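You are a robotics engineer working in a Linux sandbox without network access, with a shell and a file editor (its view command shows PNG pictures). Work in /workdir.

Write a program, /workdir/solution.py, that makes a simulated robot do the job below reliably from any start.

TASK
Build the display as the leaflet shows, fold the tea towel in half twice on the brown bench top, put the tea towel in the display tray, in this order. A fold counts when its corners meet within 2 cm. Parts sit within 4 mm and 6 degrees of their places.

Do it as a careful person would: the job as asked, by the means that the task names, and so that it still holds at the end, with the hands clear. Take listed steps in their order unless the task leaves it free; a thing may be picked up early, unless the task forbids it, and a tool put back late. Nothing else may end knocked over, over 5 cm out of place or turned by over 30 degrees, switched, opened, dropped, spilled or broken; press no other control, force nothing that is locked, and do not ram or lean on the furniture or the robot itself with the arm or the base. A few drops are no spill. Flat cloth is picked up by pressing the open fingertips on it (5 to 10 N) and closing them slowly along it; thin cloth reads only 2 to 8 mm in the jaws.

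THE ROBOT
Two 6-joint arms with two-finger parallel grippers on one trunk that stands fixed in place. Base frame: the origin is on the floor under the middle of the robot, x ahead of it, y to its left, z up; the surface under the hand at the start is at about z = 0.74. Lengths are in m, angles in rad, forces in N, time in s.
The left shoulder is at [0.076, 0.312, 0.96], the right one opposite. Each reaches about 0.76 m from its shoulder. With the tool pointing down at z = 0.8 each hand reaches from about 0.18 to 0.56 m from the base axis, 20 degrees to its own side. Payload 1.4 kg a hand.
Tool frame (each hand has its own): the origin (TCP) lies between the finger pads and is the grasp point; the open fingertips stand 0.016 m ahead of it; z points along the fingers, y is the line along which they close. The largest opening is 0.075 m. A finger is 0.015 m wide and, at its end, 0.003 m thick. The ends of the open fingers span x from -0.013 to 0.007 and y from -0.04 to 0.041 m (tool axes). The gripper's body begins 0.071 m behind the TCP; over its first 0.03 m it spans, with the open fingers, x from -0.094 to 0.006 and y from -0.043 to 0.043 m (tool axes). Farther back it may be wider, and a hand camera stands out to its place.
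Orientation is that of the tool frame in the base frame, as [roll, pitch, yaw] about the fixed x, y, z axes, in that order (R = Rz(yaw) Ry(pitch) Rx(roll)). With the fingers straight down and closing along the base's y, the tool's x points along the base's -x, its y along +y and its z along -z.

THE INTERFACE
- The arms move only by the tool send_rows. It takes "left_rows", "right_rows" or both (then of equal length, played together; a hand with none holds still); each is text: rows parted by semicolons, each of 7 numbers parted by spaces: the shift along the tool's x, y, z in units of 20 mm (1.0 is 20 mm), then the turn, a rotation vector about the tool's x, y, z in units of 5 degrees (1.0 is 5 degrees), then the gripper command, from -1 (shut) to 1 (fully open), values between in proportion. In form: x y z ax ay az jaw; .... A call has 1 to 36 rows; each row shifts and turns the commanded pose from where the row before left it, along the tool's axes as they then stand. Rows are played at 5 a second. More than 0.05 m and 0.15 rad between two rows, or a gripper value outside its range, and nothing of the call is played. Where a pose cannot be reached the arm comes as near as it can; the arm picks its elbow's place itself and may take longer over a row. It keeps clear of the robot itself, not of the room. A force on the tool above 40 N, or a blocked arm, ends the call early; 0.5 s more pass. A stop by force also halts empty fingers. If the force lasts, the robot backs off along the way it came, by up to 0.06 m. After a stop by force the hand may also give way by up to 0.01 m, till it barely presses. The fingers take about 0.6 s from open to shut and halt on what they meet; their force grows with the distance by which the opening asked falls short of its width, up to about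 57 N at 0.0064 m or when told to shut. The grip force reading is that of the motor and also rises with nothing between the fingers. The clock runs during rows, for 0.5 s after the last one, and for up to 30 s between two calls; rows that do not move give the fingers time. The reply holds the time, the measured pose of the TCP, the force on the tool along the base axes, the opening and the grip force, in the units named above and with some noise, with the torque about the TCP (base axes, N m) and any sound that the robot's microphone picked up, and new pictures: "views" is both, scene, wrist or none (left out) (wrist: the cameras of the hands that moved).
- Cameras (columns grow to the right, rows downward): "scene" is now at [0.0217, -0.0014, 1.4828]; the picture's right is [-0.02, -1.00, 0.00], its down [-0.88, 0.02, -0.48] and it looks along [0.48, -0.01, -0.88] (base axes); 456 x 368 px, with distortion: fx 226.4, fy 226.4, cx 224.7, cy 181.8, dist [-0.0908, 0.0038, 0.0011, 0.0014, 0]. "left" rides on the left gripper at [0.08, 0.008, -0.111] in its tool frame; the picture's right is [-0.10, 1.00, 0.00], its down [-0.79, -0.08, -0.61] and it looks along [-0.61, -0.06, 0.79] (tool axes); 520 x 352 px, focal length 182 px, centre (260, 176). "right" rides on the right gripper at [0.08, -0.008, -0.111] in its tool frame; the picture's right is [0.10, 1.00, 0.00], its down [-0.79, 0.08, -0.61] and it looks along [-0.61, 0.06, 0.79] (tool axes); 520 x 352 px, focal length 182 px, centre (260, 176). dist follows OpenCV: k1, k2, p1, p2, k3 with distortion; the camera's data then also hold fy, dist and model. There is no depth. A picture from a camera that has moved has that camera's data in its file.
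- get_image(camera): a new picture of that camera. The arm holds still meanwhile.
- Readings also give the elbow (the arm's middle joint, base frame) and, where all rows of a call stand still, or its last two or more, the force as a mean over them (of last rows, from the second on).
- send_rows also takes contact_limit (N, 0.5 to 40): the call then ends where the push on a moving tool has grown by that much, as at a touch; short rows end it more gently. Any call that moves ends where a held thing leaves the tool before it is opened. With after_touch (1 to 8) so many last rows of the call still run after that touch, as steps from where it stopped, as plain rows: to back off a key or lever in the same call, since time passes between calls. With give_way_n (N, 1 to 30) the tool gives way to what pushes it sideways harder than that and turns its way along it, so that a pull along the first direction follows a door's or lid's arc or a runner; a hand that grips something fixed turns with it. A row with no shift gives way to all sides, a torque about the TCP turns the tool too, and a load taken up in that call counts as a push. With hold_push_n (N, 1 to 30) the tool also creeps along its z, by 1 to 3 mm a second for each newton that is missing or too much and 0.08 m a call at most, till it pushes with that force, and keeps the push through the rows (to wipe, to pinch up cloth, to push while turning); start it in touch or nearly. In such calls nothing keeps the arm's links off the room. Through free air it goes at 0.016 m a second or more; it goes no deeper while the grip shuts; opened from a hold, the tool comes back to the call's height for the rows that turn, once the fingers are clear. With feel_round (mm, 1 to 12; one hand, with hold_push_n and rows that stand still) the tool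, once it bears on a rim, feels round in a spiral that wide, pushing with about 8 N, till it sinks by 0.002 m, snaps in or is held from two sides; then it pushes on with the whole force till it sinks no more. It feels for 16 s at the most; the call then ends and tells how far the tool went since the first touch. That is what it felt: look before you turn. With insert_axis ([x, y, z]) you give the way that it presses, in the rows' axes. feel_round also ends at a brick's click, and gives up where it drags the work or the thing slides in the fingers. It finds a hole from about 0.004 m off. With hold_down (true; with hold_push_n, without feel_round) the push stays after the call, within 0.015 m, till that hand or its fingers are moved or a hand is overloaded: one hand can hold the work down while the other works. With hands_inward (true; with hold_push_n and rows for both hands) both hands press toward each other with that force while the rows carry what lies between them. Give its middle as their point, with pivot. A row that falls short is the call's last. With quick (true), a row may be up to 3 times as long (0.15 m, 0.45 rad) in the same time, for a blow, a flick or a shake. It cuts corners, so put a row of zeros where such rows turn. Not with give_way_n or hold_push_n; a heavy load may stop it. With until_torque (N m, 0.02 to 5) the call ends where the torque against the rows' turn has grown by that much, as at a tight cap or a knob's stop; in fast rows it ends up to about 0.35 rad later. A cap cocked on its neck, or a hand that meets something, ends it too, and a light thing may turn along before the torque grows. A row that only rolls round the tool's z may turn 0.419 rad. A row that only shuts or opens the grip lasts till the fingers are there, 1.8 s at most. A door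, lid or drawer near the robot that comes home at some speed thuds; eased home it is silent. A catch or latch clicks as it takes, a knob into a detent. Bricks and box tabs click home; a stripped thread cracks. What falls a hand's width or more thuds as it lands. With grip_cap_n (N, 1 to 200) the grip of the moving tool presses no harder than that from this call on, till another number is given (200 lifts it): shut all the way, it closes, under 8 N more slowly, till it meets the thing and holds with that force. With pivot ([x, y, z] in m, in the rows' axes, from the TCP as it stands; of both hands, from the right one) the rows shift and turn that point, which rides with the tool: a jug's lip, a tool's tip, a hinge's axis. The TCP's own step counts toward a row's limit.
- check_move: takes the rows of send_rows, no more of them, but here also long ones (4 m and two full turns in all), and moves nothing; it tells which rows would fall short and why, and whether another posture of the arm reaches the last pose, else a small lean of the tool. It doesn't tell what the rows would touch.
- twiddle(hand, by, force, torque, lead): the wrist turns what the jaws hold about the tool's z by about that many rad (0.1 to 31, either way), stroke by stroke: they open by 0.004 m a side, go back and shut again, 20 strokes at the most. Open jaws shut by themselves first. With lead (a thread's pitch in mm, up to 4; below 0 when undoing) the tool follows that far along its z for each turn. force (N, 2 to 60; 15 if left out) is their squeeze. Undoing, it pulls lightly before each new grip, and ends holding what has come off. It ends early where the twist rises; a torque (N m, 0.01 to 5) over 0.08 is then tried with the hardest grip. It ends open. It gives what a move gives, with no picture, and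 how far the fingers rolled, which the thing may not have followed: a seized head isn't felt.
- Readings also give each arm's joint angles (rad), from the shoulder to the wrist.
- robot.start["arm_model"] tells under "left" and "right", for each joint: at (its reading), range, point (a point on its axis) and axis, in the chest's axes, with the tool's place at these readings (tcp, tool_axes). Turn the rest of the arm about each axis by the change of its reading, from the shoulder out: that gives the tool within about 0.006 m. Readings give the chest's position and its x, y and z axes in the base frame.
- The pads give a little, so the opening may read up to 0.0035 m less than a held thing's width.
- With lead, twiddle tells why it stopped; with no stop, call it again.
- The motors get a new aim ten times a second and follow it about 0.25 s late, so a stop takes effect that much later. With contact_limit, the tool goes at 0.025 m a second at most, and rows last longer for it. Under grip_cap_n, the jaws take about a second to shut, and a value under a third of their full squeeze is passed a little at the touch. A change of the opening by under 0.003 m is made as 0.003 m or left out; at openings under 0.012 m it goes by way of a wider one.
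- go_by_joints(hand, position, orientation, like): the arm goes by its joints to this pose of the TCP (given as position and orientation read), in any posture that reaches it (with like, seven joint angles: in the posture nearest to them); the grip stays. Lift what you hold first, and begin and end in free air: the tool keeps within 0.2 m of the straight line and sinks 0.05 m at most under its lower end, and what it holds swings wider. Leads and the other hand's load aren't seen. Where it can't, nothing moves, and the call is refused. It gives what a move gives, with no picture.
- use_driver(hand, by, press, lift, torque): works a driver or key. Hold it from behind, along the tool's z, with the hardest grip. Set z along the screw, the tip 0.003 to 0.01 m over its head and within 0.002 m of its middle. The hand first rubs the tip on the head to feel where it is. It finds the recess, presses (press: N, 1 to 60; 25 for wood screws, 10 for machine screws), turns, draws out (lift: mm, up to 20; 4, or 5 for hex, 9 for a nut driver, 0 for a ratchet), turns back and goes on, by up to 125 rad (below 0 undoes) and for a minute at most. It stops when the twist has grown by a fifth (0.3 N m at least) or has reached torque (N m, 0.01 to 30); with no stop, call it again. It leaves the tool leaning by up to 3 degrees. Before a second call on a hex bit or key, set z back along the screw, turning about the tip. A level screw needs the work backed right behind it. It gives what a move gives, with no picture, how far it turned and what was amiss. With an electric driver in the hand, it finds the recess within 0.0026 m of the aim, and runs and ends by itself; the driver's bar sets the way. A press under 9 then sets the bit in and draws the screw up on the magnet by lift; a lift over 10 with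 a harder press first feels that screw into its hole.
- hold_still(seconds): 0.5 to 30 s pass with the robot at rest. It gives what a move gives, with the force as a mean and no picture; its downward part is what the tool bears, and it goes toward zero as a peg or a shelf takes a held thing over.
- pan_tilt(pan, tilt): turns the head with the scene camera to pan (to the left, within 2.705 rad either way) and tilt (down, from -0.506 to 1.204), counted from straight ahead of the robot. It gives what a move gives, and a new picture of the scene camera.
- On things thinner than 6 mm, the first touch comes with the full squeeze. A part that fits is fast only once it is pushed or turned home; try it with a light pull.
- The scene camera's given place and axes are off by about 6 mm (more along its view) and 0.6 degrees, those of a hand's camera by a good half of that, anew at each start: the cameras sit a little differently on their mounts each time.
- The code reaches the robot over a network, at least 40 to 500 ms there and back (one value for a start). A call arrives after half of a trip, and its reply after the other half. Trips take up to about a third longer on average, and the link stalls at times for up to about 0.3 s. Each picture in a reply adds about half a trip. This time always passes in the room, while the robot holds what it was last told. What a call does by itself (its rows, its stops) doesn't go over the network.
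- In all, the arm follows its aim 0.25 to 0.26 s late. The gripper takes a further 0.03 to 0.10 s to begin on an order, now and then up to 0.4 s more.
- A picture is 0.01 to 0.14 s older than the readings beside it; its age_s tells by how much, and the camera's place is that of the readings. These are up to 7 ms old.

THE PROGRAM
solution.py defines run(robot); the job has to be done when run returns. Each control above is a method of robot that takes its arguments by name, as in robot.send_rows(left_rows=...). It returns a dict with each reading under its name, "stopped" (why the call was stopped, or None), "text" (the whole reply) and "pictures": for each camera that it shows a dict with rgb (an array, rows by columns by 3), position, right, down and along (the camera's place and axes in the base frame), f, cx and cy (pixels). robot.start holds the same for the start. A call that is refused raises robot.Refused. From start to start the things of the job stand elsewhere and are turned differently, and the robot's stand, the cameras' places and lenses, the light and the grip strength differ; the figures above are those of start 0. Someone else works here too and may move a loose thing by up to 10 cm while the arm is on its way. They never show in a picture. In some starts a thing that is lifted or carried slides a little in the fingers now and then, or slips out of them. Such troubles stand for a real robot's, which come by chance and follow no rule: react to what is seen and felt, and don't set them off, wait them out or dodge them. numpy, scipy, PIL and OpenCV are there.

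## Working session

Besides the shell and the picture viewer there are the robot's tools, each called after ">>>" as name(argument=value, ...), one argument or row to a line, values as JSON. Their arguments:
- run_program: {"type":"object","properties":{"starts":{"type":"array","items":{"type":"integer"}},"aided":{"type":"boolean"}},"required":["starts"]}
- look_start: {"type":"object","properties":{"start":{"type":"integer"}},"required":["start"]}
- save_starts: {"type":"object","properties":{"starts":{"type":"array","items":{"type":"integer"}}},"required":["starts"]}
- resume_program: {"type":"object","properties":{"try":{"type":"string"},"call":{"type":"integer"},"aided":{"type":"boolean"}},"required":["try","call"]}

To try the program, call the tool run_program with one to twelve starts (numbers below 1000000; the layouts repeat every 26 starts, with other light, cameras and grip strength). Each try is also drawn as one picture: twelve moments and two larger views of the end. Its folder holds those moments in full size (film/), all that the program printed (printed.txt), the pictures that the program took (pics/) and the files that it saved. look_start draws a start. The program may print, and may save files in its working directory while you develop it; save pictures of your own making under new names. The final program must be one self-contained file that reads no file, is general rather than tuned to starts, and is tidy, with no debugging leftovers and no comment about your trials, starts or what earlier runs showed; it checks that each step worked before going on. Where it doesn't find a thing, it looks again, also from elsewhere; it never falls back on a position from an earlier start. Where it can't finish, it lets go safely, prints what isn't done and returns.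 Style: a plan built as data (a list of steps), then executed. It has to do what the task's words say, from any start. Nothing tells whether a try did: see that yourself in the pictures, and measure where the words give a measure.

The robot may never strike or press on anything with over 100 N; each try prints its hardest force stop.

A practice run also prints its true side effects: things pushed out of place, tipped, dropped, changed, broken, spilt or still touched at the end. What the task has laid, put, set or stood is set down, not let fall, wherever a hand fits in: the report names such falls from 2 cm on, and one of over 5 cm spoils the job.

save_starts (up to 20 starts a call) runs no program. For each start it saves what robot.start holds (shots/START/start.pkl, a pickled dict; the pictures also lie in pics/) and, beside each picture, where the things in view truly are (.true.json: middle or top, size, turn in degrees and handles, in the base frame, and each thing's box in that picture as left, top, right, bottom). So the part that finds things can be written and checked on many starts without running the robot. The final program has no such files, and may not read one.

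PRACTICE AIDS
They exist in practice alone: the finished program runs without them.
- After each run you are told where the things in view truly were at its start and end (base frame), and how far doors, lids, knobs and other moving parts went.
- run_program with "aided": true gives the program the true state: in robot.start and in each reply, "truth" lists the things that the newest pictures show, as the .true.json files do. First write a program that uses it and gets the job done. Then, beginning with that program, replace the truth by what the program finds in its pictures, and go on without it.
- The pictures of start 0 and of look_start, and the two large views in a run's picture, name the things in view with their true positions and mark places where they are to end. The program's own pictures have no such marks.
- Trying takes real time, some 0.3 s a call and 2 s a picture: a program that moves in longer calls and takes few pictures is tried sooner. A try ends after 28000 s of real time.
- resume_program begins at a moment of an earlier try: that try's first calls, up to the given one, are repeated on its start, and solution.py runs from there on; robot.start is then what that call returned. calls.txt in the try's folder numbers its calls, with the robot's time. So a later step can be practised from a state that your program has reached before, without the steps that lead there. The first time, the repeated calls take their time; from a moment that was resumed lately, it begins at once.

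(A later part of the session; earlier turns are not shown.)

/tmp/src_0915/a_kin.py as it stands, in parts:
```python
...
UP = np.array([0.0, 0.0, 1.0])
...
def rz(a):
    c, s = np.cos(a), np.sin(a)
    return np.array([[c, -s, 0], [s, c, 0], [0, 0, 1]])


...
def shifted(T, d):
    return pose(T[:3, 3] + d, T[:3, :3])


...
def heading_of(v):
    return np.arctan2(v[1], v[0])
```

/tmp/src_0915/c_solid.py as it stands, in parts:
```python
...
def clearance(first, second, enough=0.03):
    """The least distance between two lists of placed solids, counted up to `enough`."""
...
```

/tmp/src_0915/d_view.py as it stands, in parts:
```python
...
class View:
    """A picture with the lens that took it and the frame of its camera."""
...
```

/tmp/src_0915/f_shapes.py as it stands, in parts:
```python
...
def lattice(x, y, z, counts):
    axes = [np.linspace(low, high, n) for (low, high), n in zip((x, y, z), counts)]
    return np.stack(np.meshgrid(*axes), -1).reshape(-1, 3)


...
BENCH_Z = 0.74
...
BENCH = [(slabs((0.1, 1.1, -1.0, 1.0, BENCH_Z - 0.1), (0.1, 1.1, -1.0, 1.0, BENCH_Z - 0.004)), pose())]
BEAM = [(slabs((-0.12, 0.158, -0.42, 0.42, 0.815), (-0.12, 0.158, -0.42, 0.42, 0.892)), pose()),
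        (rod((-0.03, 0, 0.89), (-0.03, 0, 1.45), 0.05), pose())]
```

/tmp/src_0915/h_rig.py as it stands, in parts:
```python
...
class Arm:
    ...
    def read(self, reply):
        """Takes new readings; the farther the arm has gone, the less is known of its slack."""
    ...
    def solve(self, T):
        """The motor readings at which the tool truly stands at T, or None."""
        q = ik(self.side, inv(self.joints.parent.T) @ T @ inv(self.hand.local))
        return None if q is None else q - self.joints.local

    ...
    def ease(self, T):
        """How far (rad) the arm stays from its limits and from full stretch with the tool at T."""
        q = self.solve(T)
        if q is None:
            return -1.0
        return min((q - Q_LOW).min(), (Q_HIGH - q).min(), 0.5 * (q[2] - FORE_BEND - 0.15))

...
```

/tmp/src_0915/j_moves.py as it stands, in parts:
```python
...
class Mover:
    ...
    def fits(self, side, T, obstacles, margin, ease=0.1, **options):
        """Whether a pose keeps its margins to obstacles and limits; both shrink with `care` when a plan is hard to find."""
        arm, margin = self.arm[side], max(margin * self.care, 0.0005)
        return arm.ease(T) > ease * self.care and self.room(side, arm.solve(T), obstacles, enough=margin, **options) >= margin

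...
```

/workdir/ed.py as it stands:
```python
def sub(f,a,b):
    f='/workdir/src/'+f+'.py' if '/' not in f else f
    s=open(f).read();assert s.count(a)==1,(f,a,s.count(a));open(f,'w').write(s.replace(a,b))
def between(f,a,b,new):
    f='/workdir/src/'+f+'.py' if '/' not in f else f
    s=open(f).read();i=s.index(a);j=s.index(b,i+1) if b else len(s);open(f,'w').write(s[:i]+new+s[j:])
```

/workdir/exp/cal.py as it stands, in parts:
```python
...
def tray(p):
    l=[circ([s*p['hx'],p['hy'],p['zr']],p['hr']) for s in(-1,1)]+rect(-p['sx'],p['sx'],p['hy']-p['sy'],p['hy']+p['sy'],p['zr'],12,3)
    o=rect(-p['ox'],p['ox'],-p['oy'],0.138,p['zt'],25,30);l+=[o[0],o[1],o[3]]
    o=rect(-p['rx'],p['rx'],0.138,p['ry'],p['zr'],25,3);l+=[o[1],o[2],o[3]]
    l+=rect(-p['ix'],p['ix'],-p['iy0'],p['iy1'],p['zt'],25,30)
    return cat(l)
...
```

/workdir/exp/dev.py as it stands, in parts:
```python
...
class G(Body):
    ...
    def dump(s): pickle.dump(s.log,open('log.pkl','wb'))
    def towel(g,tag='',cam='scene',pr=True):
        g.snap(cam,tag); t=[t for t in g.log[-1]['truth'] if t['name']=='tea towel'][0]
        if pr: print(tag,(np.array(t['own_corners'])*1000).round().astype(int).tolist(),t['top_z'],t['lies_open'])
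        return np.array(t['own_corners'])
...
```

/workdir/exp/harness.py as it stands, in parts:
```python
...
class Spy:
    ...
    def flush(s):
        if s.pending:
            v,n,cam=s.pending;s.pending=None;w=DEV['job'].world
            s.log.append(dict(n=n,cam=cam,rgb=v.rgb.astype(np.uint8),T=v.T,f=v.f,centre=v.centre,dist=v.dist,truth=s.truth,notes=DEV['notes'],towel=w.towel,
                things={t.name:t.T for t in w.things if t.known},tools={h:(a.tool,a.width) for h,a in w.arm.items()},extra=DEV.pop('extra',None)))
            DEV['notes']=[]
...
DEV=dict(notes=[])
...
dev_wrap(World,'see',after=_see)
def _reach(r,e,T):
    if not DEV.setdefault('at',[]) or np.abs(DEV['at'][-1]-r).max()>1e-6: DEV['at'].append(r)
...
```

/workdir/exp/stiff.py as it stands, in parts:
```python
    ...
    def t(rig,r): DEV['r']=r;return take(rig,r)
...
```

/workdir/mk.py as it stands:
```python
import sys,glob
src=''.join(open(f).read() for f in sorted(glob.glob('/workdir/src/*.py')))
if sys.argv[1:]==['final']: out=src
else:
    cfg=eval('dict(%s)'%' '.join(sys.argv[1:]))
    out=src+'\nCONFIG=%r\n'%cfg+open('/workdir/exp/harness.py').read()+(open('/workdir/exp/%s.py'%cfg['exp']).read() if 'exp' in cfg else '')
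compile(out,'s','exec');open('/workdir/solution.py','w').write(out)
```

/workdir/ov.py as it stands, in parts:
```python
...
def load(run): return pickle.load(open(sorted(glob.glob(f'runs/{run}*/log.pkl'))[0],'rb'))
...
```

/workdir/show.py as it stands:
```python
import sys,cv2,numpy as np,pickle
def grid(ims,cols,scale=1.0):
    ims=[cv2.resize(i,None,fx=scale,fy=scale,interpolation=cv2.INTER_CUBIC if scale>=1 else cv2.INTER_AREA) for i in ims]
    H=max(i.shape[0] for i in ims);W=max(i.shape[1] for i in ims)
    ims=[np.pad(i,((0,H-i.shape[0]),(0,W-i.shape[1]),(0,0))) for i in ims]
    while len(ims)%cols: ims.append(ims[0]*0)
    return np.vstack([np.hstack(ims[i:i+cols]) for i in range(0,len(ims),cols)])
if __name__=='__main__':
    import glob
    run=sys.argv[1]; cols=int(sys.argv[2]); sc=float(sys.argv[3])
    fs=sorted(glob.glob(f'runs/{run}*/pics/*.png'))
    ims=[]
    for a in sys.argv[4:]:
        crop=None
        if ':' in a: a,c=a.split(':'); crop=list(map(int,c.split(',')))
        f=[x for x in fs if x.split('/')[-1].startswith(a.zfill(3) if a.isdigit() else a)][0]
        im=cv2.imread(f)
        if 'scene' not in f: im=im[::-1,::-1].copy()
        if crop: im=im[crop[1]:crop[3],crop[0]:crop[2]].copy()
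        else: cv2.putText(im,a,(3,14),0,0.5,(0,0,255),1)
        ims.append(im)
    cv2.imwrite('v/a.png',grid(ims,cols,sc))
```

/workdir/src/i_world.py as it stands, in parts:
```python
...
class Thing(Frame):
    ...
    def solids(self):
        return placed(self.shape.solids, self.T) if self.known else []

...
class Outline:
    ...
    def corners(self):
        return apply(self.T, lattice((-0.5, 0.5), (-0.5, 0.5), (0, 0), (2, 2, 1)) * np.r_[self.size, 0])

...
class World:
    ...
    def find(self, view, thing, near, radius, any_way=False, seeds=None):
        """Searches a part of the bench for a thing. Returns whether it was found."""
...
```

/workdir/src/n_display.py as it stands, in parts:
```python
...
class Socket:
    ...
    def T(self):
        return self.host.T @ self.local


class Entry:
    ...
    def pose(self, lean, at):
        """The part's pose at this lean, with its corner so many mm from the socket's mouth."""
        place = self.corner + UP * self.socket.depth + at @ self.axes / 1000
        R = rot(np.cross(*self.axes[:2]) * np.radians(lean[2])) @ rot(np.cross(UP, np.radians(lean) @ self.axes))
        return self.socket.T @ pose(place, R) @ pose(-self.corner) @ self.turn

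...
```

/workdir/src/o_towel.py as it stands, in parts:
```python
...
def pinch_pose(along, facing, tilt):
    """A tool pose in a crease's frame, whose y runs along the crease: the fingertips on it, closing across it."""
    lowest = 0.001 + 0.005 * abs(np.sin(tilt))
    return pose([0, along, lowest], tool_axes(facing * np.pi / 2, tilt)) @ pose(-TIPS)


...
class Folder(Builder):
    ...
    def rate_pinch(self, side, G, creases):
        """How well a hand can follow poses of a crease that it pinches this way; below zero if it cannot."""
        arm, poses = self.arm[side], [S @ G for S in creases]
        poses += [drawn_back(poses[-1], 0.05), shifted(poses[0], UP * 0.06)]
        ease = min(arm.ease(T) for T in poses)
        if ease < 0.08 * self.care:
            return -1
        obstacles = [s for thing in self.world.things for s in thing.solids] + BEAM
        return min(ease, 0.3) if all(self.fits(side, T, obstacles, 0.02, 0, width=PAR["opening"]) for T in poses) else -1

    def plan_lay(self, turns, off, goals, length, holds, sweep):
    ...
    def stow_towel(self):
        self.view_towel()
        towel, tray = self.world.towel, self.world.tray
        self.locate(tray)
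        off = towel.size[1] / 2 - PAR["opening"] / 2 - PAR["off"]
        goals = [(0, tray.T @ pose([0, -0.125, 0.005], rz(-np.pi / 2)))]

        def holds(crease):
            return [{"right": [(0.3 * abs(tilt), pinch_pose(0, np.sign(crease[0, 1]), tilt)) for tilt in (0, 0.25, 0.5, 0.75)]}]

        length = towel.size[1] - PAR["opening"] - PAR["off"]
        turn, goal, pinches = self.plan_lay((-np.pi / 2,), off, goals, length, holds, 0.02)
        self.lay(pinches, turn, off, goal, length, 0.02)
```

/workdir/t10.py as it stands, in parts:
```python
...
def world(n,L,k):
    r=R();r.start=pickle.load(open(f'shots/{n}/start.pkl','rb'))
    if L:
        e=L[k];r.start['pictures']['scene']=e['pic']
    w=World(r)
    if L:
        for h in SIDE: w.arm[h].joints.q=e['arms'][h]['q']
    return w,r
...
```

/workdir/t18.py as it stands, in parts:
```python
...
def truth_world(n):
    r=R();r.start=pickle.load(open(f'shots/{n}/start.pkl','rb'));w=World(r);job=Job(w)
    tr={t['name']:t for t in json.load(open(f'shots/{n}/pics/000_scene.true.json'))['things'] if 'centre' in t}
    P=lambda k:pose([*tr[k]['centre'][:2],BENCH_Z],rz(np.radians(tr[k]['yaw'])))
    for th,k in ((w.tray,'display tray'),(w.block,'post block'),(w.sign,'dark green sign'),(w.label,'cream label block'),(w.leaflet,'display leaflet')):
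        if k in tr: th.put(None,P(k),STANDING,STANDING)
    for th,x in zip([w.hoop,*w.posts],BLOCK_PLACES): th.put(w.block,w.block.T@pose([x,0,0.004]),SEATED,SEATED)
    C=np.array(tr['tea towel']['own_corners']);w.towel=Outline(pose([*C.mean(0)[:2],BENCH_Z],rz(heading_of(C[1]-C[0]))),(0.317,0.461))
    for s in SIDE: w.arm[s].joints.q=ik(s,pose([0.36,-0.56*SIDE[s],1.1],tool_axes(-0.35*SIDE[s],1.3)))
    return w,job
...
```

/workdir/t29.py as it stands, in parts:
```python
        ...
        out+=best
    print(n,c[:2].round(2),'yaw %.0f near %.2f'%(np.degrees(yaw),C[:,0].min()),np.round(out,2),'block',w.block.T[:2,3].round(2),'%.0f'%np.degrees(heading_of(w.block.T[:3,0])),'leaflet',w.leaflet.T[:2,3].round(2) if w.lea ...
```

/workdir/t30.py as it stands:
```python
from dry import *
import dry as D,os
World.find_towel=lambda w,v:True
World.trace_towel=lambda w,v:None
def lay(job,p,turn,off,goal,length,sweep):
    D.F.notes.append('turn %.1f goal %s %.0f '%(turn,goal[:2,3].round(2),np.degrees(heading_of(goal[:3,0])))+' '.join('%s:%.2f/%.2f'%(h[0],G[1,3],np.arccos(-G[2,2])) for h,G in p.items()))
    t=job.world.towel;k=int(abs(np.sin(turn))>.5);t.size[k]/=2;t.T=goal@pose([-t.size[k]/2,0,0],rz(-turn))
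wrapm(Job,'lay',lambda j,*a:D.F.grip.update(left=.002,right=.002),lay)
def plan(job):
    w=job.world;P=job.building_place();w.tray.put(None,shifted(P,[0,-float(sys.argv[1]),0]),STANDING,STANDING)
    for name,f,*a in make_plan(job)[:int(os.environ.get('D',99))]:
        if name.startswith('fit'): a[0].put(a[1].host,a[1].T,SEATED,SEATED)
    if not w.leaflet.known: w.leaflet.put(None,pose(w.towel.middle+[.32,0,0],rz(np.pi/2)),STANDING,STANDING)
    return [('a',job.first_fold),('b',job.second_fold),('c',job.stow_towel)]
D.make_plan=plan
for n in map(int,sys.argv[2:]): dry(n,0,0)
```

```bash
cd /workdir && python3 - <<'E'
from ed import *
sub('o_towel','''        obstacles = [s for thing in self.world.things for s in thing.solids] + BEAM
        return min(ease, 0.3) if all(self.fits(side, T, obstacles, 0.02, 0, width=PAR["opening"]) for T in poses) else -1
''','''        tall, tray = [s for thing in self.world.things[:1] + self.world.things[2:] for s in thing.solids], self.world.tray.solids
        clear = all(self.fits(side, T, tall + BEAM, 0.02, 0, width=PAR["opening"])
                    and self.fits(side, T, tray, 0.005, 0, width=0.024) for T in poses)
        return min(ease, 0.3) if clear else -1
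''')
sub('o_towel','pose([0, -0.125, 0.005]','pose([0, -0.105, 0.005]')
E
export OMP_NUM_THREADS=1; (D=4 python3 t30.py 0 0 2 3 5 6 &  D=4 python3 t30.py 0.0 12 13 14 21 22; wait) | cut -c1-260
```

```text
0 | turn 3.1 goal [0.36 0.11] 180 l:-0.14/0.00 r:0.14/0.00 | turn -1.6 goal [ 0.44 -0.01] -90 l:-0.01/0.75 | turn -1.6 goal [ 0.37 -0.44] -90 r:-0.00/0.25 3s
12 | turn 3.1 goal [ 0.34 -0.04] 180 l:-0.14/0.00 r:0.14/0.00 | turn -1.6 goal [ 0.42 -0.16] -90 r:-0.00/0.25 | turn -1.6 goal [ 0.36 -0.59] -90 r:-0.01/0.75 3s
2 | turn 3.1 goal [ 0.36 -0.09] 180 l:-0.14/0.00 r:0.14/0.00 | turn -1.6 goal [ 0.44 -0.21] -90 r:-0.00/0.25 | turn -1.6 goal [ 0.37 -0.64] -90 r:-0.01/0.75 3s
13 | turn 3.1 goal [0.34 0.01] 180 l:-0.14/0.00 r:0.14/0.00 | turn -1.6 goal [ 0.42 -0.16] -90 r:-0.00/0.25 | turn -1.6 goal [ 0.36 -0.54] -90 r:-0.01/0.50 3s
14 | turn 3.1 goal [ 0.36 -0.04] 180 l:-0.14/0.00 r:0.14/0.00 | turn -1.6 goal [ 0.44 -0.16] -90 r:-0.00/0.25 | turn -1.6 goal [ 0.37 -0.59] -90 r:-0.01/0.75 2s
3 | turn 3.1 goal [0.34 0.  ] 180 l:-0.14/0.00 r:0.14/0.00 | turn -1.6 goal [ 0.42 -0.16] -90 r:-0.00/0.25 | turn -1.6 goal [ 0.36 -0.55] -90 r:-0.01/0.50 3s
21 | turn 3.1 goal [ 0.34 -0.05] 180 l:-0.14/0.00 r:0.14/0.00 | turn -1.6 goal [ 0.42 -0.17] -90 r:-0.00/0.25 | turn -1.6 goal [ 0.36 -0.61] -90 r:-0.01/0.75 1s
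22 | turn 3.1 goal [ 0.34 -0.04] 180 l:-0.14/0.00 r:0.14/0.00 | turn -1.6 goal [ 0.42 -0.21] -90 r:-0.00/0.00 | turn -1.6 goal [ 0.36 -0.59] -90 r:-0.01/0.75 1s
5 | turn 3.1 goal [ 0.36 -0.04] 180 l:-0.14/0.00 r:0.14/0.00 | turn -1.6 goal [ 0.44 -0.16] -90 r:-0.00/0.25 | turn -1.6 goal [ 0.37 -0.59] -90 r:-0.01/0.75 3s
6 | turn 3.1 goal [ 0.34 -0.1 ] 180 l:-0.14/0.00 r:0.14/0.00 | turn -1.6 goal [ 0.42 -0.22] -90 r:-0.00/0.00 | FAIL Trouble('no way to lay the towel down')plan_lay < stow_towel < dry 3s
```

```bash
cd /workdir && sed -i "s/towel=w.towel,/towel=w.towel and w.towel.corners,/" exp/harness.py && python3 - <<'E'
from ed import *
sub('/workdir/exp/harness.py',"def _reach(r,e,T):","def _trace(r,w,*a): DEV['extra']=[w.towel.corners]+list(w.towel.seen)\ndev_wrap(World,'trace_towel',after=_trace)\ndef _reach(r,e,T):")
E
python3 mk.py "exp='cloth1',verbose=0"
```

```text
(no output)
```

>>> run_program(
  starts=[3,29,55,81,13,39,65,91],
  aided=true,
)

```text
start 3: the program ran to its end; ended at 256 s after 128 calls; force stops 0; side effects: none; picture: runs/029_start3/film.png
truly, at the start (base frame, m): display tray middle [0.502, -0.433, 0.754], turned 29.0 degrees; sign post middle [0.595, 0.437, 0.799], turned -177.0 degrees; sign post middle [0.598, 0.393, 0.799], turned -177.0 degrees; dark green sign middle [0.327, 0.401, 0.765], turned -114.0 degrees; cream label block middle [0.436, 0.314, 0.763], turned -56.0 degrees; little woven hoop middle [0.602, 0.328, 0.788], turned -87.0 degrees; tea towel middle [0.375, 0.009, 0.741], its own corners [[0.199, -0.216, 0.741], [0.515, -0.234, 0.745], [0.544, 0.226, 0.741], [0.227, 0.244, 0.741]], 100% lying open; brown bench top top [0.58, 0.0, 0.74], turned -90.0 degrees; display tray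 top [0.508, -0.443, 0.745], turned 29.0 degrees; post block middle [0.599, 0.378, 0.751], turned -87.0 degrees; display leaflet middle [0.688, 0.004, 0.873], turned -96.0 degrees
truly, at the end (base frame, m): display tray middle [0.367, -0.484, 0.754], turned -1.0 degrees; sign post middle [0.595, 0.437, 0.799], turned -177.0 degrees; sign post middle [0.598, 0.393, 0.799], turned -177.0 degrees; dark green sign middle [0.327, 0.401, 0.765], turned -114.0 degrees; cream label block middle [0.436, 0.314, 0.763], turned -56.0 degrees; little woven hoop middle [0.602, 0.328, 0.788], turned -87.0 degrees; tea towel middle [0.358, -0.45, 0.764], its own corners [[0.362, -0.306, 0.765], [0.479, -0.438, 0.746], [0.44, -0.361, 0.758], [0.363, -0.295, 0.758]], 34% lying open; brown bench top top [0.58, 0.0, 0.74], turned -90.0 degrees
{'opening': 0.05, 'force': 7}
  [54] stopped: stopped in row 6 (right hand): the held thing left the tool; the commanded pose is now the measured one
    54 shut l 26.2 z1.9 r 24.0 z4.5    58 2 l 1.9 z158.3 r 0.0 z133.3  72 F1 0-1 (-275,122) 3-2 (75,-68) top 48 size [281 375]
    85 shut r 2.4 z3.2    89 2 r 2.4 z180.9  101 F2 0-1 (-196,34) 3-2 (28,-62) 0-3 (-101,-28) 1-2 (123,-126) top 39 size [223 234]
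    114 shut r 1.9 z1.8    118 2 r 1.9 z211.8128 Trouble('the towel is not to be seen') < view_towel:1894 < report:2132 < experiment:2155 < run:2117
calls 128 sim 256s real 331s

start 29: the program ran to its end; ended at 279 s after 124 calls; force stops 0; side effects: none; picture: runs/029_start29/film.png
truly, at the start (base frame, m): display tray middle [0.502, -0.433, 0.754], turned 29.0 degrees; sign post middle [0.595, 0.437, 0.799], turned -177.0 degrees; sign post middle [0.598, 0.393, 0.799], turned -177.0 degrees; dark green sign middle [0.327, 0.401, 0.765], turned -114.0 degrees; cream label block middle [0.436, 0.314, 0.763], turned -56.0 degrees; little woven hoop middle [0.602, 0.328, 0.788], turned -87.0 degrees; tea towel middle [0.375, 0.009, 0.741], its own corners [[0.199, -0.216, 0.741], [0.515, -0.234, 0.745], [0.544, 0.226, 0.741], [0.227, 0.244, 0.741]], 100% lying open; brown bench top top [0.58, 0.0, 0.74], turned -90.0 degrees; display tray top [0.508, -0.443, 0.745], turned 29.0 degrees; post block middle [0.599, 0.378, 0.751], turned -87.0 degrees
truly, at the end (base frame, m): display tray middle [0.367, -0.454, 0.754], turned -1.0 degrees; sign post middle [0.595, 0.437, 0.799], turned -177.0 degrees; sign post middle [0.598, 0.393, 0.799], turned -177.0 degrees; dark green sign middle [0.327, 0.401, 0.765], turned -114.0 degrees; cream label block middle [0.436, 0.314, 0.763], turned -56.0 degrees; little woven hoop middle [0.602, 0.328, 0.788], turned -87.0 degrees; tea towel middle [0.347, -0.496, 0.756], its own corners [[0.423, -0.384, 0.746], [0.377, -0.404, 0.746], [0.451, -0.406, 0.746], [0.403, -0.372, 0.746]], 28% lying open; brown bench top top [0.58, 0.0, 0.74], turned -90.0 degrees; display tray top [0.366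, -0.466, 0.745], turned -1.0 degrees
{'opening': 0.07, 'force': 7}
    54 shut l 4.9 z0.6 r 6.6 z3.0    58 2 l 2.1 z149.7 r 2.1 z139.9  70 F1 0-1 (-50,-30) 3-2 (7,33) top 37 size [160 454]
    82 shut r 6.3 z2.0    86 2 r 2.8 z205.5  98 F2 0-1 (49,24) 3-2 (-53,34) 0-3 (-20,-4) 1-2 (-124,5) top 43 size [186 248]
    110 shut r 5.9 z5.5    114 2 r 4.9 z198.9124 Trouble('the towel is not to be seen') < view_towel:1894 < report:2132 < experiment:2155 < run:2117
calls 124 sim 278s real 331s

start 55: the program ran to its end; ended at 274 s after 129 calls; force stops 0; side effects: none; picture: runs/029_start55/film.png
truly, at the start (base frame, m): display tray middle [0.502, -0.433, 0.754], turned 29.0 degrees; sign post middle [0.595, 0.437, 0.799], turned -177.0 degrees; sign post middle [0.598, 0.393, 0.799], turned -177.0 degrees; dark green sign middle [0.327, 0.401, 0.765], turned -114.0 degrees; cream label block middle [0.436, 0.314, 0.763], turned -56.0 degrees; little woven hoop middle [0.602, 0.328, 0.788], turned -87.0 degrees; tea towel middle [0.375, 0.009, 0.741], its own corners [[0.199, -0.216, 0.741], [0.515, -0.234, 0.745], [0.544, 0.226, 0.741], [0.227, 0.244, 0.741]], 100% lying open; brown bench top top [0.58, 0.0, 0.74], turned -90.0 degrees; display tray top [0.508, -0.443, 0.745], turned 29.0 degrees; post block middle [0.599, 0.378, 0.751], turned -87.0 degrees; display leaflet middle [0.688, 0.004, 0.873], turned -96.0 degrees
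truly, at the end (base frame, m): display tray middle [0.364, -0.456, 0.754], turned 1.0 degrees; sign post middle [0.595, 0.437, 0.799], turned -177.0 degrees; sign post middle [0.598, 0.393, 0.799], turned -177.0 degrees; dark green sign middle [0.327, 0.401, 0.765], turned -114.0 degrees; cream label block middle [0.436, 0.314, 0.763], turned -56.0 degrees; little woven hoop middle [0.602, 0.328, 0.788], turned -87.0 degrees; tea towel middle [0.386, -0.445, 0.759], its own corners [[0.332, -0.276, 0.766], [0.343, -0.294, 0.754], [0.428, -0.391, 0.75], [0.4, -0.386, 0.75]], 31% lying open; brown bench top top [0.58, 0.0, 0.74], turned -90.0 degrees; display tray top [0.364, -0.468, 0.745], turned 1.0 degrees; post block middle [0.599, 0.378, 0.751], turned -87.0 degrees
{'opening': 0.035, 'force': 7}
  [55] stopped: stopped in row 10 (left hand): the held thing left the tool; the commanded pose is now the measured one
    55 shut l 4.7 z9.7 r 8.0 z2.9    59 2 l 0.0 z166.6 r 1.6 z155.3  73 F1 0-1 (0,-25) 3-2 (-257,-115) top 59 size [248 347]
    86 shut r 1.6 z1.9    90 2 r 1.6 z173.5  102 F2 0-1 (-20,-13) 3-2 (-88,66) 0-3 (29,-181) 1-2 (-38,-101) top 63 size [208 181]
    115 shut r 1.8 z4.1    119 2 r 1.8 z171.3129 Trouble('the towel is not to be seen') < view_towel:1894 < report:2132 < experiment:2155 < run:2117
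calls 129 sim 273s real 320s

start 81: the program ran to its end; ended at 147 s after 77 calls; force stops 0; side effects: none; picture: runs/029_start81/film.png
truly, at the start (base frame, m): display tray middle [0.502, -0.433, 0.754], turned 29.0 degrees; sign post middle [0.595, 0.437, 0.799], turned -177.0 degrees; sign post middle [0.598, 0.393, 0.799], turned -177.0 degrees; dark green sign middle [0.327, 0.401, 0.765], turned -114.0 degrees; cream label block middle [0.436, 0.314, 0.763], turned -56.0 degrees; little woven hoop middle [0.602, 0.328, 0.788], turned -87.0 degrees; tea towel middle [0.375, 0.009, 0.741], its own corners [[0.199, -0.216, 0.741], [0.515, -0.234, 0.745], [0.544, 0.226, 0.741], [0.227, 0.244, 0.741]], 100% lying open; brown bench top top [0.58, 0.0, 0.74], turned -90.0 degrees; display tray top [0.508, -0.443, 0.745], turned 29.0 degrees; post block middle [0.599, 0.378, 0.751], turned -87.0 degrees
truly, at the end (base frame, m): display tray middle [0.363, -0.46, 0.754], turned 179.0 degrees; sign post middle [0.595, 0.437, 0.799], turned -177.0 degrees; sign post middle [0.598, 0.393, 0.799], turned -177.0 degrees; dark green sign middle [0.327, 0.401, 0.765], turned -114.0 degrees; cream label block middle [0.436, 0.314, 0.763], turned -56.0 degrees; little woven hoop middle [0.602, 0.328, 0.788], turned -87.0 degrees; tea towel middle [0.375, 0.009, 0.741], its own corners [[0.199, -0.216, 0.741], [0.515, -0.234, 0.745], [0.544, 0.226, 0.741], [0.227, 0.244, 0.741]], 100% lying open; brown bench top top [0.58, 0.0, 0.74], turned -90.0 degrees; display tray top [0.363, -0.448, 0.745], turned 179.0 degrees; post block middle [0.599, 0.378, 0.751], turned -87.0 degrees; display leaflet middle [0.688, 0.004, 0.873], turned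 -96.0 degrees
77 Trouble('the tray does not get to its place') < move_tray:1676 < <lambda>:2023 < experiment:2144 < run:2117
calls 77 sim 146s real 125s

start 13: the program ran to its end; ended at 333 s after 161 calls; force stops 0; side effects: none; picture: runs/029_start13/film.png
truly, at the start (base frame, m): display tray middle [0.436, -0.398, 0.754], turned -71.0 degrees; sign post middle [0.541, 0.426, 0.799], turned 166.0 degrees; sign post middle [0.53, 0.383, 0.799], turned 166.0 degrees; dark green sign middle [0.302, 0.331, 0.765], turned -21.0 degrees; cream label block middle [0.275, 0.471, 0.763], turned -106.0 degrees; little woven hoop middle [0.514, 0.32, 0.788], turned -104.0 degrees; tea towel middle [0.395, 0.01, 0.741], its own corners [[0.229, -0.223, 0.741], [0.546, -0.227, 0.745], [0.554, 0.235, 0.741], [0.237, 0.238, 0.741]], 100% lying open; brown bench top top [0.58, 0.0, 0.74], turned -90.0 degrees; display tray top [0.425, -0.402, 0.745], turned -71.0 degrees; post block middle [0.526, 0.368, 0.751], turned -104.0 degrees
truly, at the end (base frame, m): display tray middle [0.347, -0.438, 0.754], turned -3.0 degrees; sign post middle [0.541, 0.426, 0.799], turned 166.0 degrees; sign post middle [0.53, 0.383, 0.799], turned 166.0 degrees; dark green sign middle [0.302, 0.331, 0.765], turned -21.0 degrees; cream label block middle [0.275, 0.471, 0.763], turned -106.0 degrees; little woven hoop middle [0.514, 0.32, 0.788], turned -104.0 degrees; tea towel middle [0.346, -0.477, 0.757], its own corners [[0.313, -0.305, 0.757], [0.329, -0.387, 0.746], [0.382, -0.409, 0.749], [0.347, -0.335, 0.749]], 28% lying open; brown bench top top [0.58, 0.0, 0.74], turned -90.0 degrees; display tray top [0.346, -0.45, 0.745], turned -3.0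 degrees; post block middle [0.526, 0.368, 0.751], turned -104.0 degrees
{'opening': 0.05, 'force': 7}
    57 shut l 2.6 z-0.5 r 2.2 z-0.2    61 2 l 2.2 z163.2 r 2.2 z160.2  73 F1 0-1 (0,47) 3-2 (36,-62) top 33 size [166 433]
    86 shut r 4.4 z2.6    90 2 r 2.6 z204.3  102 F2 0-1 (-15,-34) 3-2 (39,38) 0-3 (-16,-119) 1-2 (38,-46) top 55 size [203 239]
    116 shut r 0.0 z-0.1  the fingers have not caught the towel
    132 shut r 0.0 z-0.1  the fingers have not caught the towel
    147 shut r 4.1 z1.1    151 2 r 3.7 z213.7161 Trouble('the towel is not to be seen') < view_towel:1894 < report:2132 < experiment:2155 < run:2117
calls 161 sim 333s real 358s

start 39: the program ran to its end; ended at 270 s after 130 calls; force stops 0; side effects: none; picture: runs/029_start39/film.png
truly, at the start (base frame, m): display tray middle [0.436, -0.398, 0.754], turned -71.0 degrees; sign post middle [0.541, 0.426, 0.799], turned 166.0 degrees; sign post middle [0.53, 0.383, 0.799], turned 166.0 degrees; dark green sign middle [0.302, 0.331, 0.765], turned -21.0 degrees; cream label block middle [0.275, 0.471, 0.763], turned -106.0 degrees; little woven hoop middle [0.514, 0.32, 0.788], turned -104.0 degrees; tea towel middle [0.395, 0.01, 0.741], its own corners [[0.229, -0.223, 0.741], [0.546, -0.227, 0.745], [0.554, 0.235, 0.741], [0.237, 0.238, 0.741]], 100% lying open; brown bench top top [0.58, 0.0, 0.74], turned -90.0 degrees; display tray top [0.425, -0.402, 0.745], turned -71.0 degrees; post block middle [0.526, 0.368, 0.751], turned -104.0 degrees
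truly, at the end (base frame, m): display tray middle [0.355, -0.437, 0.754], turned -2.0 degrees; sign post middle [0.541, 0.426, 0.799], turned 166.0 degrees; sign post middle [0.53, 0.383, 0.799], turned 166.0 degrees; dark green sign middle [0.302, 0.331, 0.765], turned -21.0 degrees; cream label block middle [0.275, 0.471, 0.763], turned -106.0 degrees; little woven hoop middle [0.514, 0.32, 0.788], turned -104.0 degrees; tea towel middle [0.344, -0.478, 0.756], its own corners [[0.375, -0.344, 0.746], [0.383, -0.387, 0.746], [0.4, -0.362, 0.749], [0.397, -0.356, 0.748]], 25% lying open; brown bench top top [0.58, 0.0, 0.74], turned -90.0 degrees; display tray top [0.355, -0.449, 0.745], turned -2.0 degrees; post block middle [0.526, 0.368, 0.751], turned -104.0 degrees
{'opening': 0.07, 'force': 7}
  [54] stopped: stopped in row 9 (right hand): the held thing left the tool; the commanded pose is now the measured one
    54 shut l 17.8 z8.2 r 16.3 z0.9    58 2 l 2.2 z152.2 r 1.9 z139.2  72 F1 0-1 (-23,-27) 3-2 (-34,-23) top 29 size [159 470]
  [85] stopped: stopped in row 9 (right hand): the held thing left the tool; the commanded pose is now the measured one
    85 shut r 16.6 z4.0    89 2 r 3.4 z219.8  102 F2 0-1 (-33,41) 3-2 (12,0) 0-3 (-29,-60) 1-2 (16,-100) top 44 size [157 247]
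    116 shut r 6.6 z3.8    120 2 r 3.5 z195.8130 Trouble('the towel is not to be seen') < view_towel:1894 < report:2132 < experiment:2155 < run:2117
calls 130 sim 270s real 357s

start 65: the program ran to its end; ended at 332 s after 148 calls; force stops 0; side effects: none; picture: runs/029_start65/film.png
truly, at the start (base frame, m): display tray middle [0.436, -0.398, 0.754], turned -71.0 degrees; sign post middle [0.541, 0.426, 0.799], turned 166.0 degrees; sign post middle [0.53, 0.383, 0.799], turned 166.0 degrees; dark green sign middle [0.302, 0.331, 0.765], turned -21.0 degrees; cream label block middle [0.275, 0.471, 0.763], turned -106.0 degrees; little woven hoop middle [0.514, 0.32, 0.788], turned -104.0 degrees; tea towel middle [0.395, 0.01, 0.741], its own corners [[0.229, -0.223, 0.741], [0.546, -0.227, 0.745], [0.554, 0.235, 0.741], [0.237, 0.238, 0.741]], 100% lying open; brown bench top top [0.58, 0.0, 0.74], turned -90.0 degrees; display tray top [0.425, -0.402, 0.745], turned -71.0 degrees; post block middle [0.526, 0.368, 0.751], turned -104.0 degrees
truly, at the end (base frame, m): display tray middle [0.355, -0.44, 0.754], turned -2.0 degrees; sign post middle [0.541, 0.426, 0.799], turned 166.0 degrees; sign post middle [0.53, 0.383, 0.799], turned 166.0 degrees; dark green sign middle [0.302, 0.331, 0.765], turned -21.0 degrees; cream label block middle [0.275, 0.471, 0.763], turned -106.0 degrees; little woven hoop middle [0.514, 0.32, 0.788], turned -104.0 degrees; tea towel middle [0.365, -0.393, 0.765], its own corners [[0.306, -0.259, 0.741], [0.319, -0.363, 0.748], [0.357, -0.387, 0.749], [0.402, -0.279, 0.755]], 29% lying open; brown bench top top [0.58, 0.0, 0.74], turned -90.0 degrees; display tray top [0.355, -0.452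, 0.745], turned -2.0 degrees; post block middle [0.526, 0.368, 0.751], turned -104.0 degrees
{'opening': 0.035, 'force': 7}
    56 shut l 1.5 z-0.0 r 0.0 z1.2  the fingers have not caught the towel
  [74] stopped: stopped in row 3 (left hand): the held thing left the tool; the commanded pose is now the measured one
    74 shut l 25.5 z0.3 r 26.0 z1.1    78 2 l 2.0 z161.8 r 2.0 z155.5  92 F1 0-1 (-14,-4) 3-2 (35,-62) top 37 size [155 431]
    105 shut r 7.7 z3.4    109 2 r 7.5 z213.3  121 F2 0-1 (-30,-38) 3-2 (22,37) 0-3 (-6,-99) 1-2 (46,-24) top 47 size [157 272]
    134 shut r 2.0 z2.9    138 2 r 1.8 z264.4148 Trouble('the towel is not to be seen') < view_towel:1894 < report:2132 < experiment:2155 < run:2117
calls 148 sim 331s real 342s

start 91: the program ran to its end; ended at 246 s after 131 calls; force stops 0; side effects: none; picture: runs/029_start91/film.png
truly, at the start (base frame, m): display tray middle [0.436, -0.398, 0.754], turned -71.0 degrees; sign post middle [0.541, 0.426, 0.799], turned 166.0 degrees; sign post middle [0.53, 0.383, 0.799], turned 166.0 degrees; dark green sign middle [0.302, 0.331, 0.765], turned -21.0 degrees; cream label block middle [0.275, 0.471, 0.763], turned -106.0 degrees; little woven hoop middle [0.514, 0.32, 0.788], turned -104.0 degrees; tea towel middle [0.395, 0.01, 0.741], its own corners [[0.229, -0.223, 0.741], [0.546, -0.227, 0.745], [0.554, 0.235, 0.741], [0.237, 0.238, 0.741]], 100% lying open; brown bench top top [0.58, 0.0, 0.74], turned -90.0 degrees; display tray top [0.425, -0.402, 0.745], turned -71.0 degrees; post block middle [0.526, 0.368, 0.751], turned -104.0 degrees
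truly, at the end (base frame, m): display tray middle [0.348, -0.43, 0.754], turned -2.0 degrees; sign post middle [0.541, 0.426, 0.799], turned 166.0 degrees; sign post middle [0.53, 0.383, 0.799], turned 166.0 degrees; dark green sign middle [0.302, 0.331, 0.765], turned -21.0 degrees; cream label block middle [0.275, 0.471, 0.763], turned -106.0 degrees; little woven hoop middle [0.514, 0.32, 0.788], turned -104.0 degrees; tea towel middle [0.333, -0.452, 0.754], its own corners [[0.412, -0.319, 0.746], [0.424, -0.366, 0.746], [0.383, -0.338, 0.748], [0.352, -0.336, 0.749]], 28% lying open; brown bench top top [0.58, 0.0, 0.74], turned -90.0 degrees; display tray top [0.348, -0.442, 0.745], turned -2.0 degrees; post block middle [0.526, 0.368, 0.751], turned -104.0 degrees
{'opening': 0.05, 'force': 10}
  [57] stopped: stopped in row 4 (left hand): the held thing left the tool; the commanded pose is now the measured one
    57 shut l 31.5 z1.4 r 32.0 z1.0    61 2 l 2.0 z160.6 r 1.9 z157.3  75 F1 0-1 (-19,-30) 3-2 (49,-53) top 32 size [166 453]
  [85] stopped: stopped in row 6 (right hand): the held thing left the tool; the commanded pose is now the measured one
    85 shut r 23.6 z4.1    89 2 r 2.7 z216.6  102 F2 0-1 (-21,50) 3-2 (27,-17) 0-3 (4,4) 1-2 (52,-63) top 45 size [171 247]
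  [116] stopped: stopped in row 6 (right hand): the held thing left the tool; the commanded pose is now the measured one
    116 shut r 23.2 z2.3    120 2 r 2.9 z220.2131 Trouble('the towel is not to be seen') < view_towel:1894 < report:2132 < experiment:2155 < run:2117
calls 131 sim 246s real 284s
```

```bash
cd /workdir && python3 ov.py 029_start13 3 1 48-73
```

```text
(no output)
```

View /workdir/v/a.png

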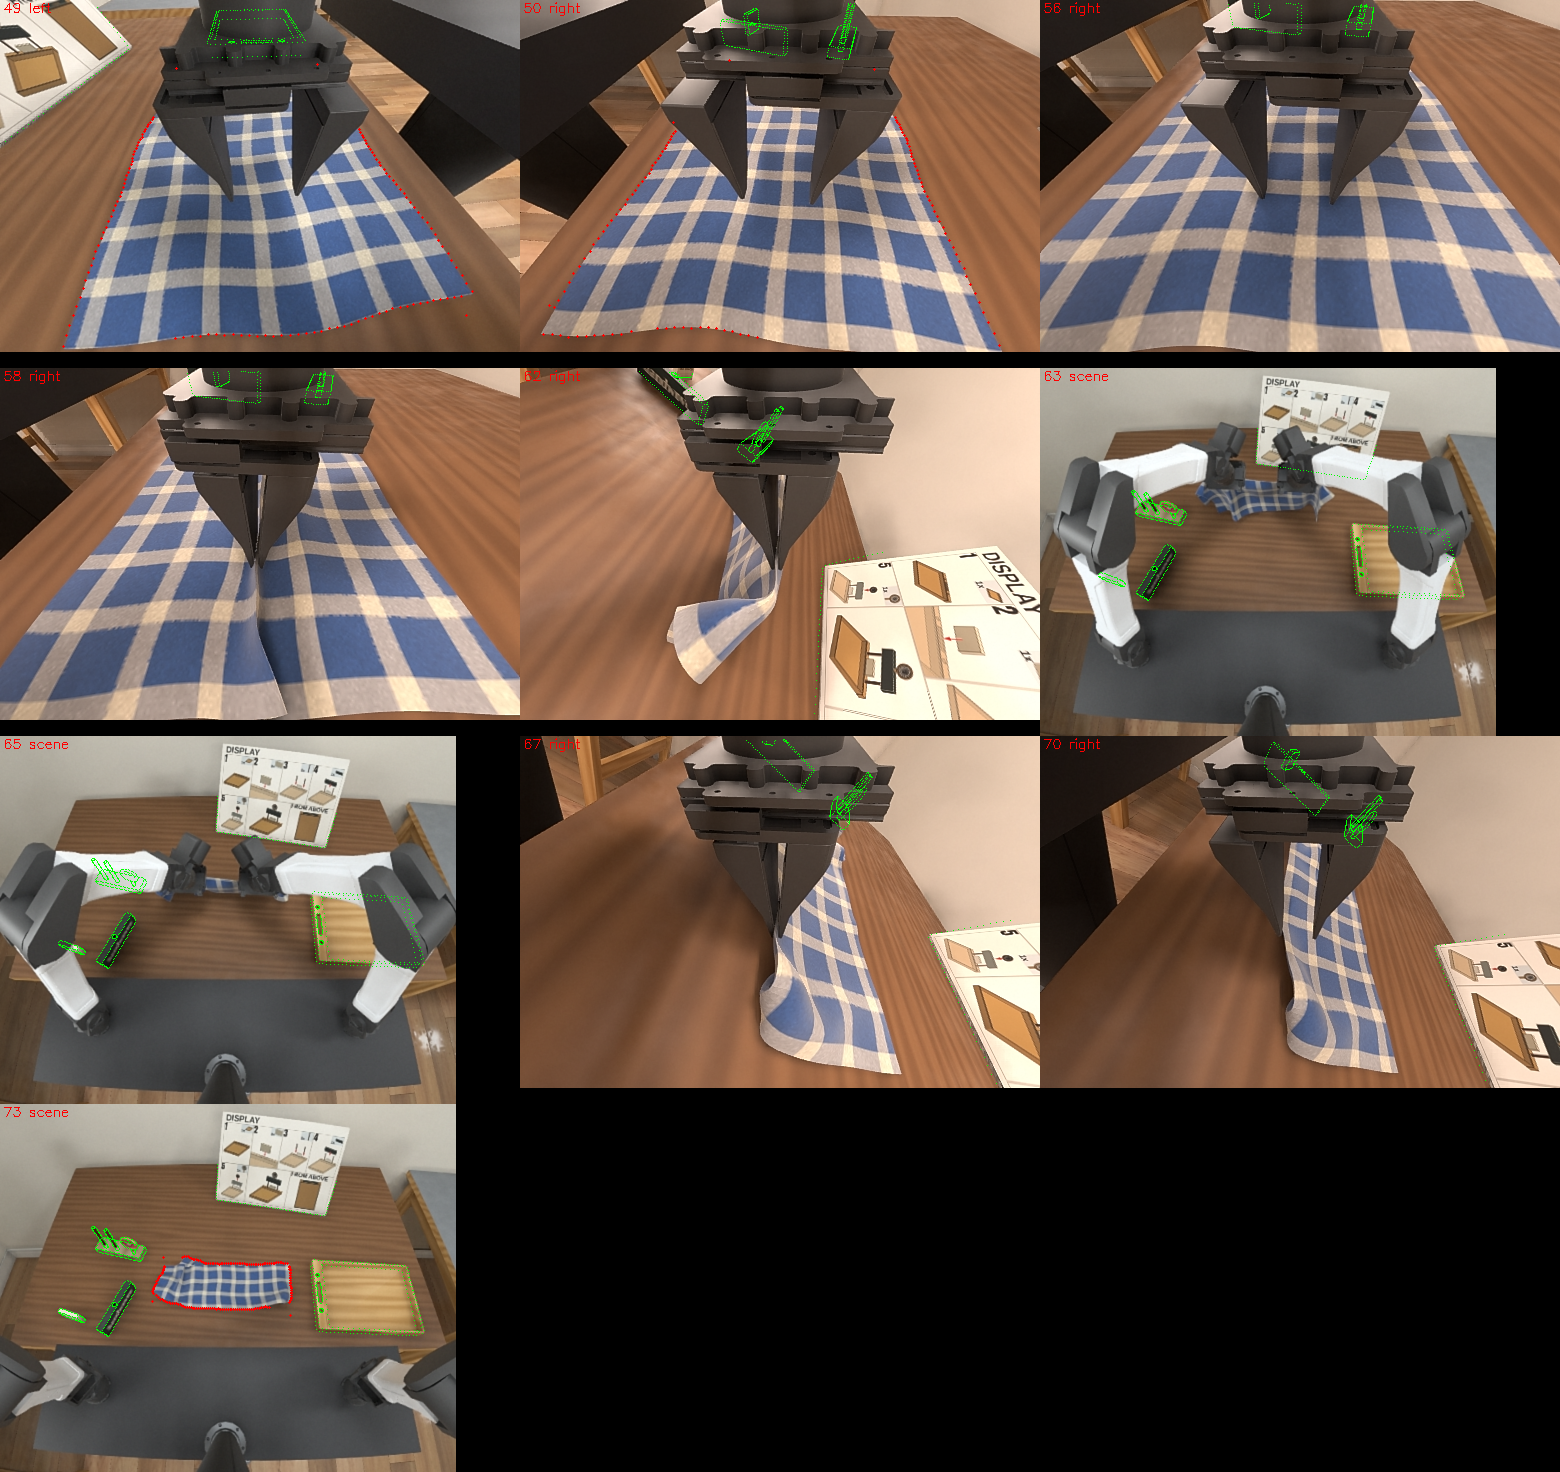

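```bash
cd /workdir && cat > t33.py <<'E'
from lib import *
from t18 import truth_world
import itertools
w,job=truth_world(3)
def options(side,S,along,lift):
    a=w.arm[side];out=[]
    for facing in (1,-1):
        for tilt in np.radians([-30,-15,0,15,30,42]):
            G=pinch_pose(along,facing,tilt);T=S@G
            e=min(a.ease(T),a.ease(shifted(T,UP*lift)))
            if e<0.06: continue
            sol=a.solids(a.solve(T),0.05)
            if clearance(sol[:-1],BEAM)<0.015 or clearance(sol[4:-1],BENCH)<0.01: continue
            out.append((facing,tilt,e,sol))
    return out
def best(x,y,phi,half=0.064,lift=0.08):
    S=pose([x,y,BENCH_Z],rz(np.pi/2-phi));b=-9   # crease's y: phi=0 -> along -x ; phi=90 -> along +y
    for sgn in ((1,-1) if phi<0.3 else (1,)):
        L,R=options('left',S,sgn*half,lift),options('right',S,-sgn*half,lift)
        for l,r in itertools.product(L,R):
            b=max(b,clearance(l[3],r[3],0.04))
            if b>=0.04: return b
    return b
for phi in map(int,sys.argv[1:]):
    print('phi',phi)
    for x in (0.32,0.36,0.4,0.44,0.48):
        print(x,[max(-1,int(best(x,y,np.radians(phi))*1000)) for y in (-.2,-.15,-.1,-.05,0,.05,.1,.15)],flush=True)
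E
export OMP_NUM_THREADS=1; python3 t33.py 0 30 60 > /tmp/a1 & python3 t33.py 15 45 90 > /tmp/a2; wait; paste /tmp/a1 /tmp/a2 | column -t -s$'\t'
```

```text
bash: column: command not found
```

```bash
cd /workdir && paste /tmp/a1 /tmp/a2
```

```text
phi 0	phi 15
0.32 [-1, -1, -1, -1, -1, -1, -1, -1]	0.32 [-1, -1, -1, -1, -1, -1, -1, -1]
0.36 [-1, -1, -1, -1, -1, -1, -1, -1]	0.36 [-1, -1, -1, 4, 4, 4, 4, 4]
0.4 [-1, 4, -1, -1, -1, -1, -1, 4]	0.4 [11, 11, 11, 11, 4, 4, 4, -1]
0.44 [12, 4, -1, -1, -1, -1, -1, 4]	0.44 [11, 11, 11, 5, 5, 12, 12, -1]
0.48 [-1, -1, -1, -1, -1, -1, -1, -1]	0.48 [-1, -1, -1, -1, 5, 5, 12, -1]
phi 30	phi 45
0.32 [-1, -1, -1, -1, -1, -1, -1, -1]	0.32 [9, 9, 11, 11, 35, 35, 35, 35]
0.36 [5, 5, 6, 6, 7, -1, -1, -1]	0.36 [40, 40, 40, 40, 40, 40, 40, -1]
0.4 [40, 40, 40, 11, 11, 9, 0, -1]	0.4 [40, 40, 40, 40, 40, 40, -1, -1]
0.44 [11, 11, 11, 11, 9, 0, -1, -1]	0.44 [40, 40, 40, 35, 35, -1, -1, -1]
0.48 [11, -1, -1, -1, -1, -1, -1, -1]	0.48 [11, 11, 11, 9, -1, -1, -1, -1]
phi 60	phi 90
0.32 [40, 40, 40, 40, 40, 40, 40, 40]	0.32 [40, 40, 40, 40, 40, 40, 40, 40]
0.36 [40, 40, 40, 40, 40, 40, 40, 40]	0.36 [40, 40, 40, 40, 40, 40, 40, 40]
0.4 [40, 40, 40, 40, 40, 40, 40, 40]	0.4 [40, 40, 40, 40, 40, 40, 40, 40]
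0.44 [40, 40, 40, 40, 40, 40, -1, -1]	0.44 [40, 40, 40, 40, 40, 40, 40, 40]
0.48 [40, 40, 40, 40, 35, -1, -1, -1]	0.48 [40, 40, 40, 40, 40, 40, 40, 40]
```

```bash
cd /workdir && cat > t34.py <<'E'
from lib import *
from t18 import truth_world
out={}
for n in range(26):
    w,job=truth_world(n);st=pickle.load(open(f'shots/{n}/start.pkl','rb'))
    for a in w.arm.values(): a.read(st)
    v=View(st['pictures']['scene'],w.head);m=w.towel.middle;w.leaflet.known=False
    ok=w.find(v,w.leaflet,m,1.0,seeds=lattice((0.28,0.46),(-0.08,0.08),(0.133,0.133),(3,3,1))+m)
    tr=json.load(open(f'shots/{n}/pics/000_scene.true.json'))['things'];b=[t for t in tr if 'bench' in t['name']]
    L=[t for t in tr if 'leaflet' in t['name']]
    print(n,ok,(w.leaflet.T[:2,3]-m[:2]).round(2),'%.0f'%(np.degrees(heading_of(w.leaflet.T[:3,0]))%180),L and (np.array(L[0]['centre'])-m)[:2].round(2),'near %.2f'%w.towel.corners[:,0].min(),b and (np.round(np.array(b[0]['top'])[:2]-m[:2],2),b[0]['size'],b[0]['yaw']))
    if ok: out[n]=w.leaflet.T
pickle.dump(out,open('leaflets.pkl','wb'))
E
python3 t34.py
```

```text
0 True [ 0.47 -0.06] 90 [] near 0.28 (array([ 0.19, -0.01]), [1.34, 0.78], -90.0)
1 True [0.37 0.02] 88 [] near 0.38 (array([0.14, 0.02]), [1.34, 0.78], -90.0)
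2 True [ 0.4  -0.02] 82 [] near 0.28 (array([ 0.19, -0.01]), [1.34, 0.78], -90.0)
3 True [ 0.33 -0.01] 85 [ 0.32 -0.  ] near 0.20 (array([ 0.21, -0.  ]), [1.34, 0.78], -90.0)
4 True [0.4 0.1] 75 [] near 0.29 (array([0.16, 0.02]), [1.34, 0.78], -90.0)
5 True [ 0.41 -0.13] 82 [] near 0.28 (array([ 0.19, -0.01]), [1.34, 0.78], -90.0)
6 True [0.33 0.03] 95 [] near 0.24 (array([0.17, 0.  ]), [1.34, 0.78], -90.0)
7 True [0.34 0.05] 105 [] near 0.28 (array([ 0.19, -0.01]), [1.34, 0.78], -90.0)
8 True [ 0.35 -0.01] 101 [] near 0.26 (array([0.16, 0.01]), [1.34, 0.78], -90.0)
9 True [0.46 0.  ] 90 [] near 0.18 (array([ 0.19, -0.01]), [1.34, 0.78], -90.0)
10 True [0.39 0.03] 111 [] near 0.24 (array([ 0.17, -0.02]), [1.34, 0.78], -90.0)
11 True [ 0.4  -0.07] 93 [] near 0.24 (array([0.14, 0.01]), [1.34, 0.78], -90.0)
12 True [0.42 0.08] 100 [] near 0.23 (array([ 0.19, -0.01]), [1.34, 0.78], -90.0)
13 True [ 0.43 -0.2 ] 79 [] near 0.23 (array([ 0.19, -0.01]), [1.34, 0.78], -90.0)
14 True [ 0.41 -0.15] 95 [] near 0.28 (array([ 0.19, -0.01]), [1.34, 0.78], -90.0)
15 True [0.39 0.02] 90 [] near 0.23 (array([ 0.19, -0.01]), [1.34, 0.78], -90.0)
16 True [ 0.44 -0.05] 95 [] near 0.21 (array([0.2 , 0.01]), [1.34, 0.78], -90.0)
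17 True [0.43 0.03] 91 [] near 0.28 (array([ 0.19, -0.01]), [1.34, 0.78], -90.0)
18 True [0.41 0.05] 104 [] near 0.28 (array([ 0.19, -0.01]), [1.34, 0.78], -90.0)
19 True [0.34 0.02] 108 [] near 0.32 (array([ 0.14, -0.01]), [1.34, 0.78], -90.0)
20 True [0.31 0.05] 91 [] near 0.30 (array([0.17, 0.01]), [1.34, 0.78], -90.0)
21 True [ 0.4  -0.09] 75 [] near 0.19 (array([0.2, 0. ]), [1.34, 0.78], -90.0)
22 True [0.32 0.04] 86 [] near 0.23 (array([ 0.19, -0.01]), [1.34, 0.78], -90.0)
23 True [0.35 0.03] 82 [] near 0.28 (array([ 0.19, -0.01]), [1.34, 0.78], -90.0)
24 True [ 0.4  -0.04] 83 [] near 0.24 (array([0.17, 0.02]), [1.34, 0.78], -90.0)
25 True [ 0.42 -0.03] 99 [] near 0.33 (array([ 0.19, -0.02]), [1.34, 0.78], -90.0)
```

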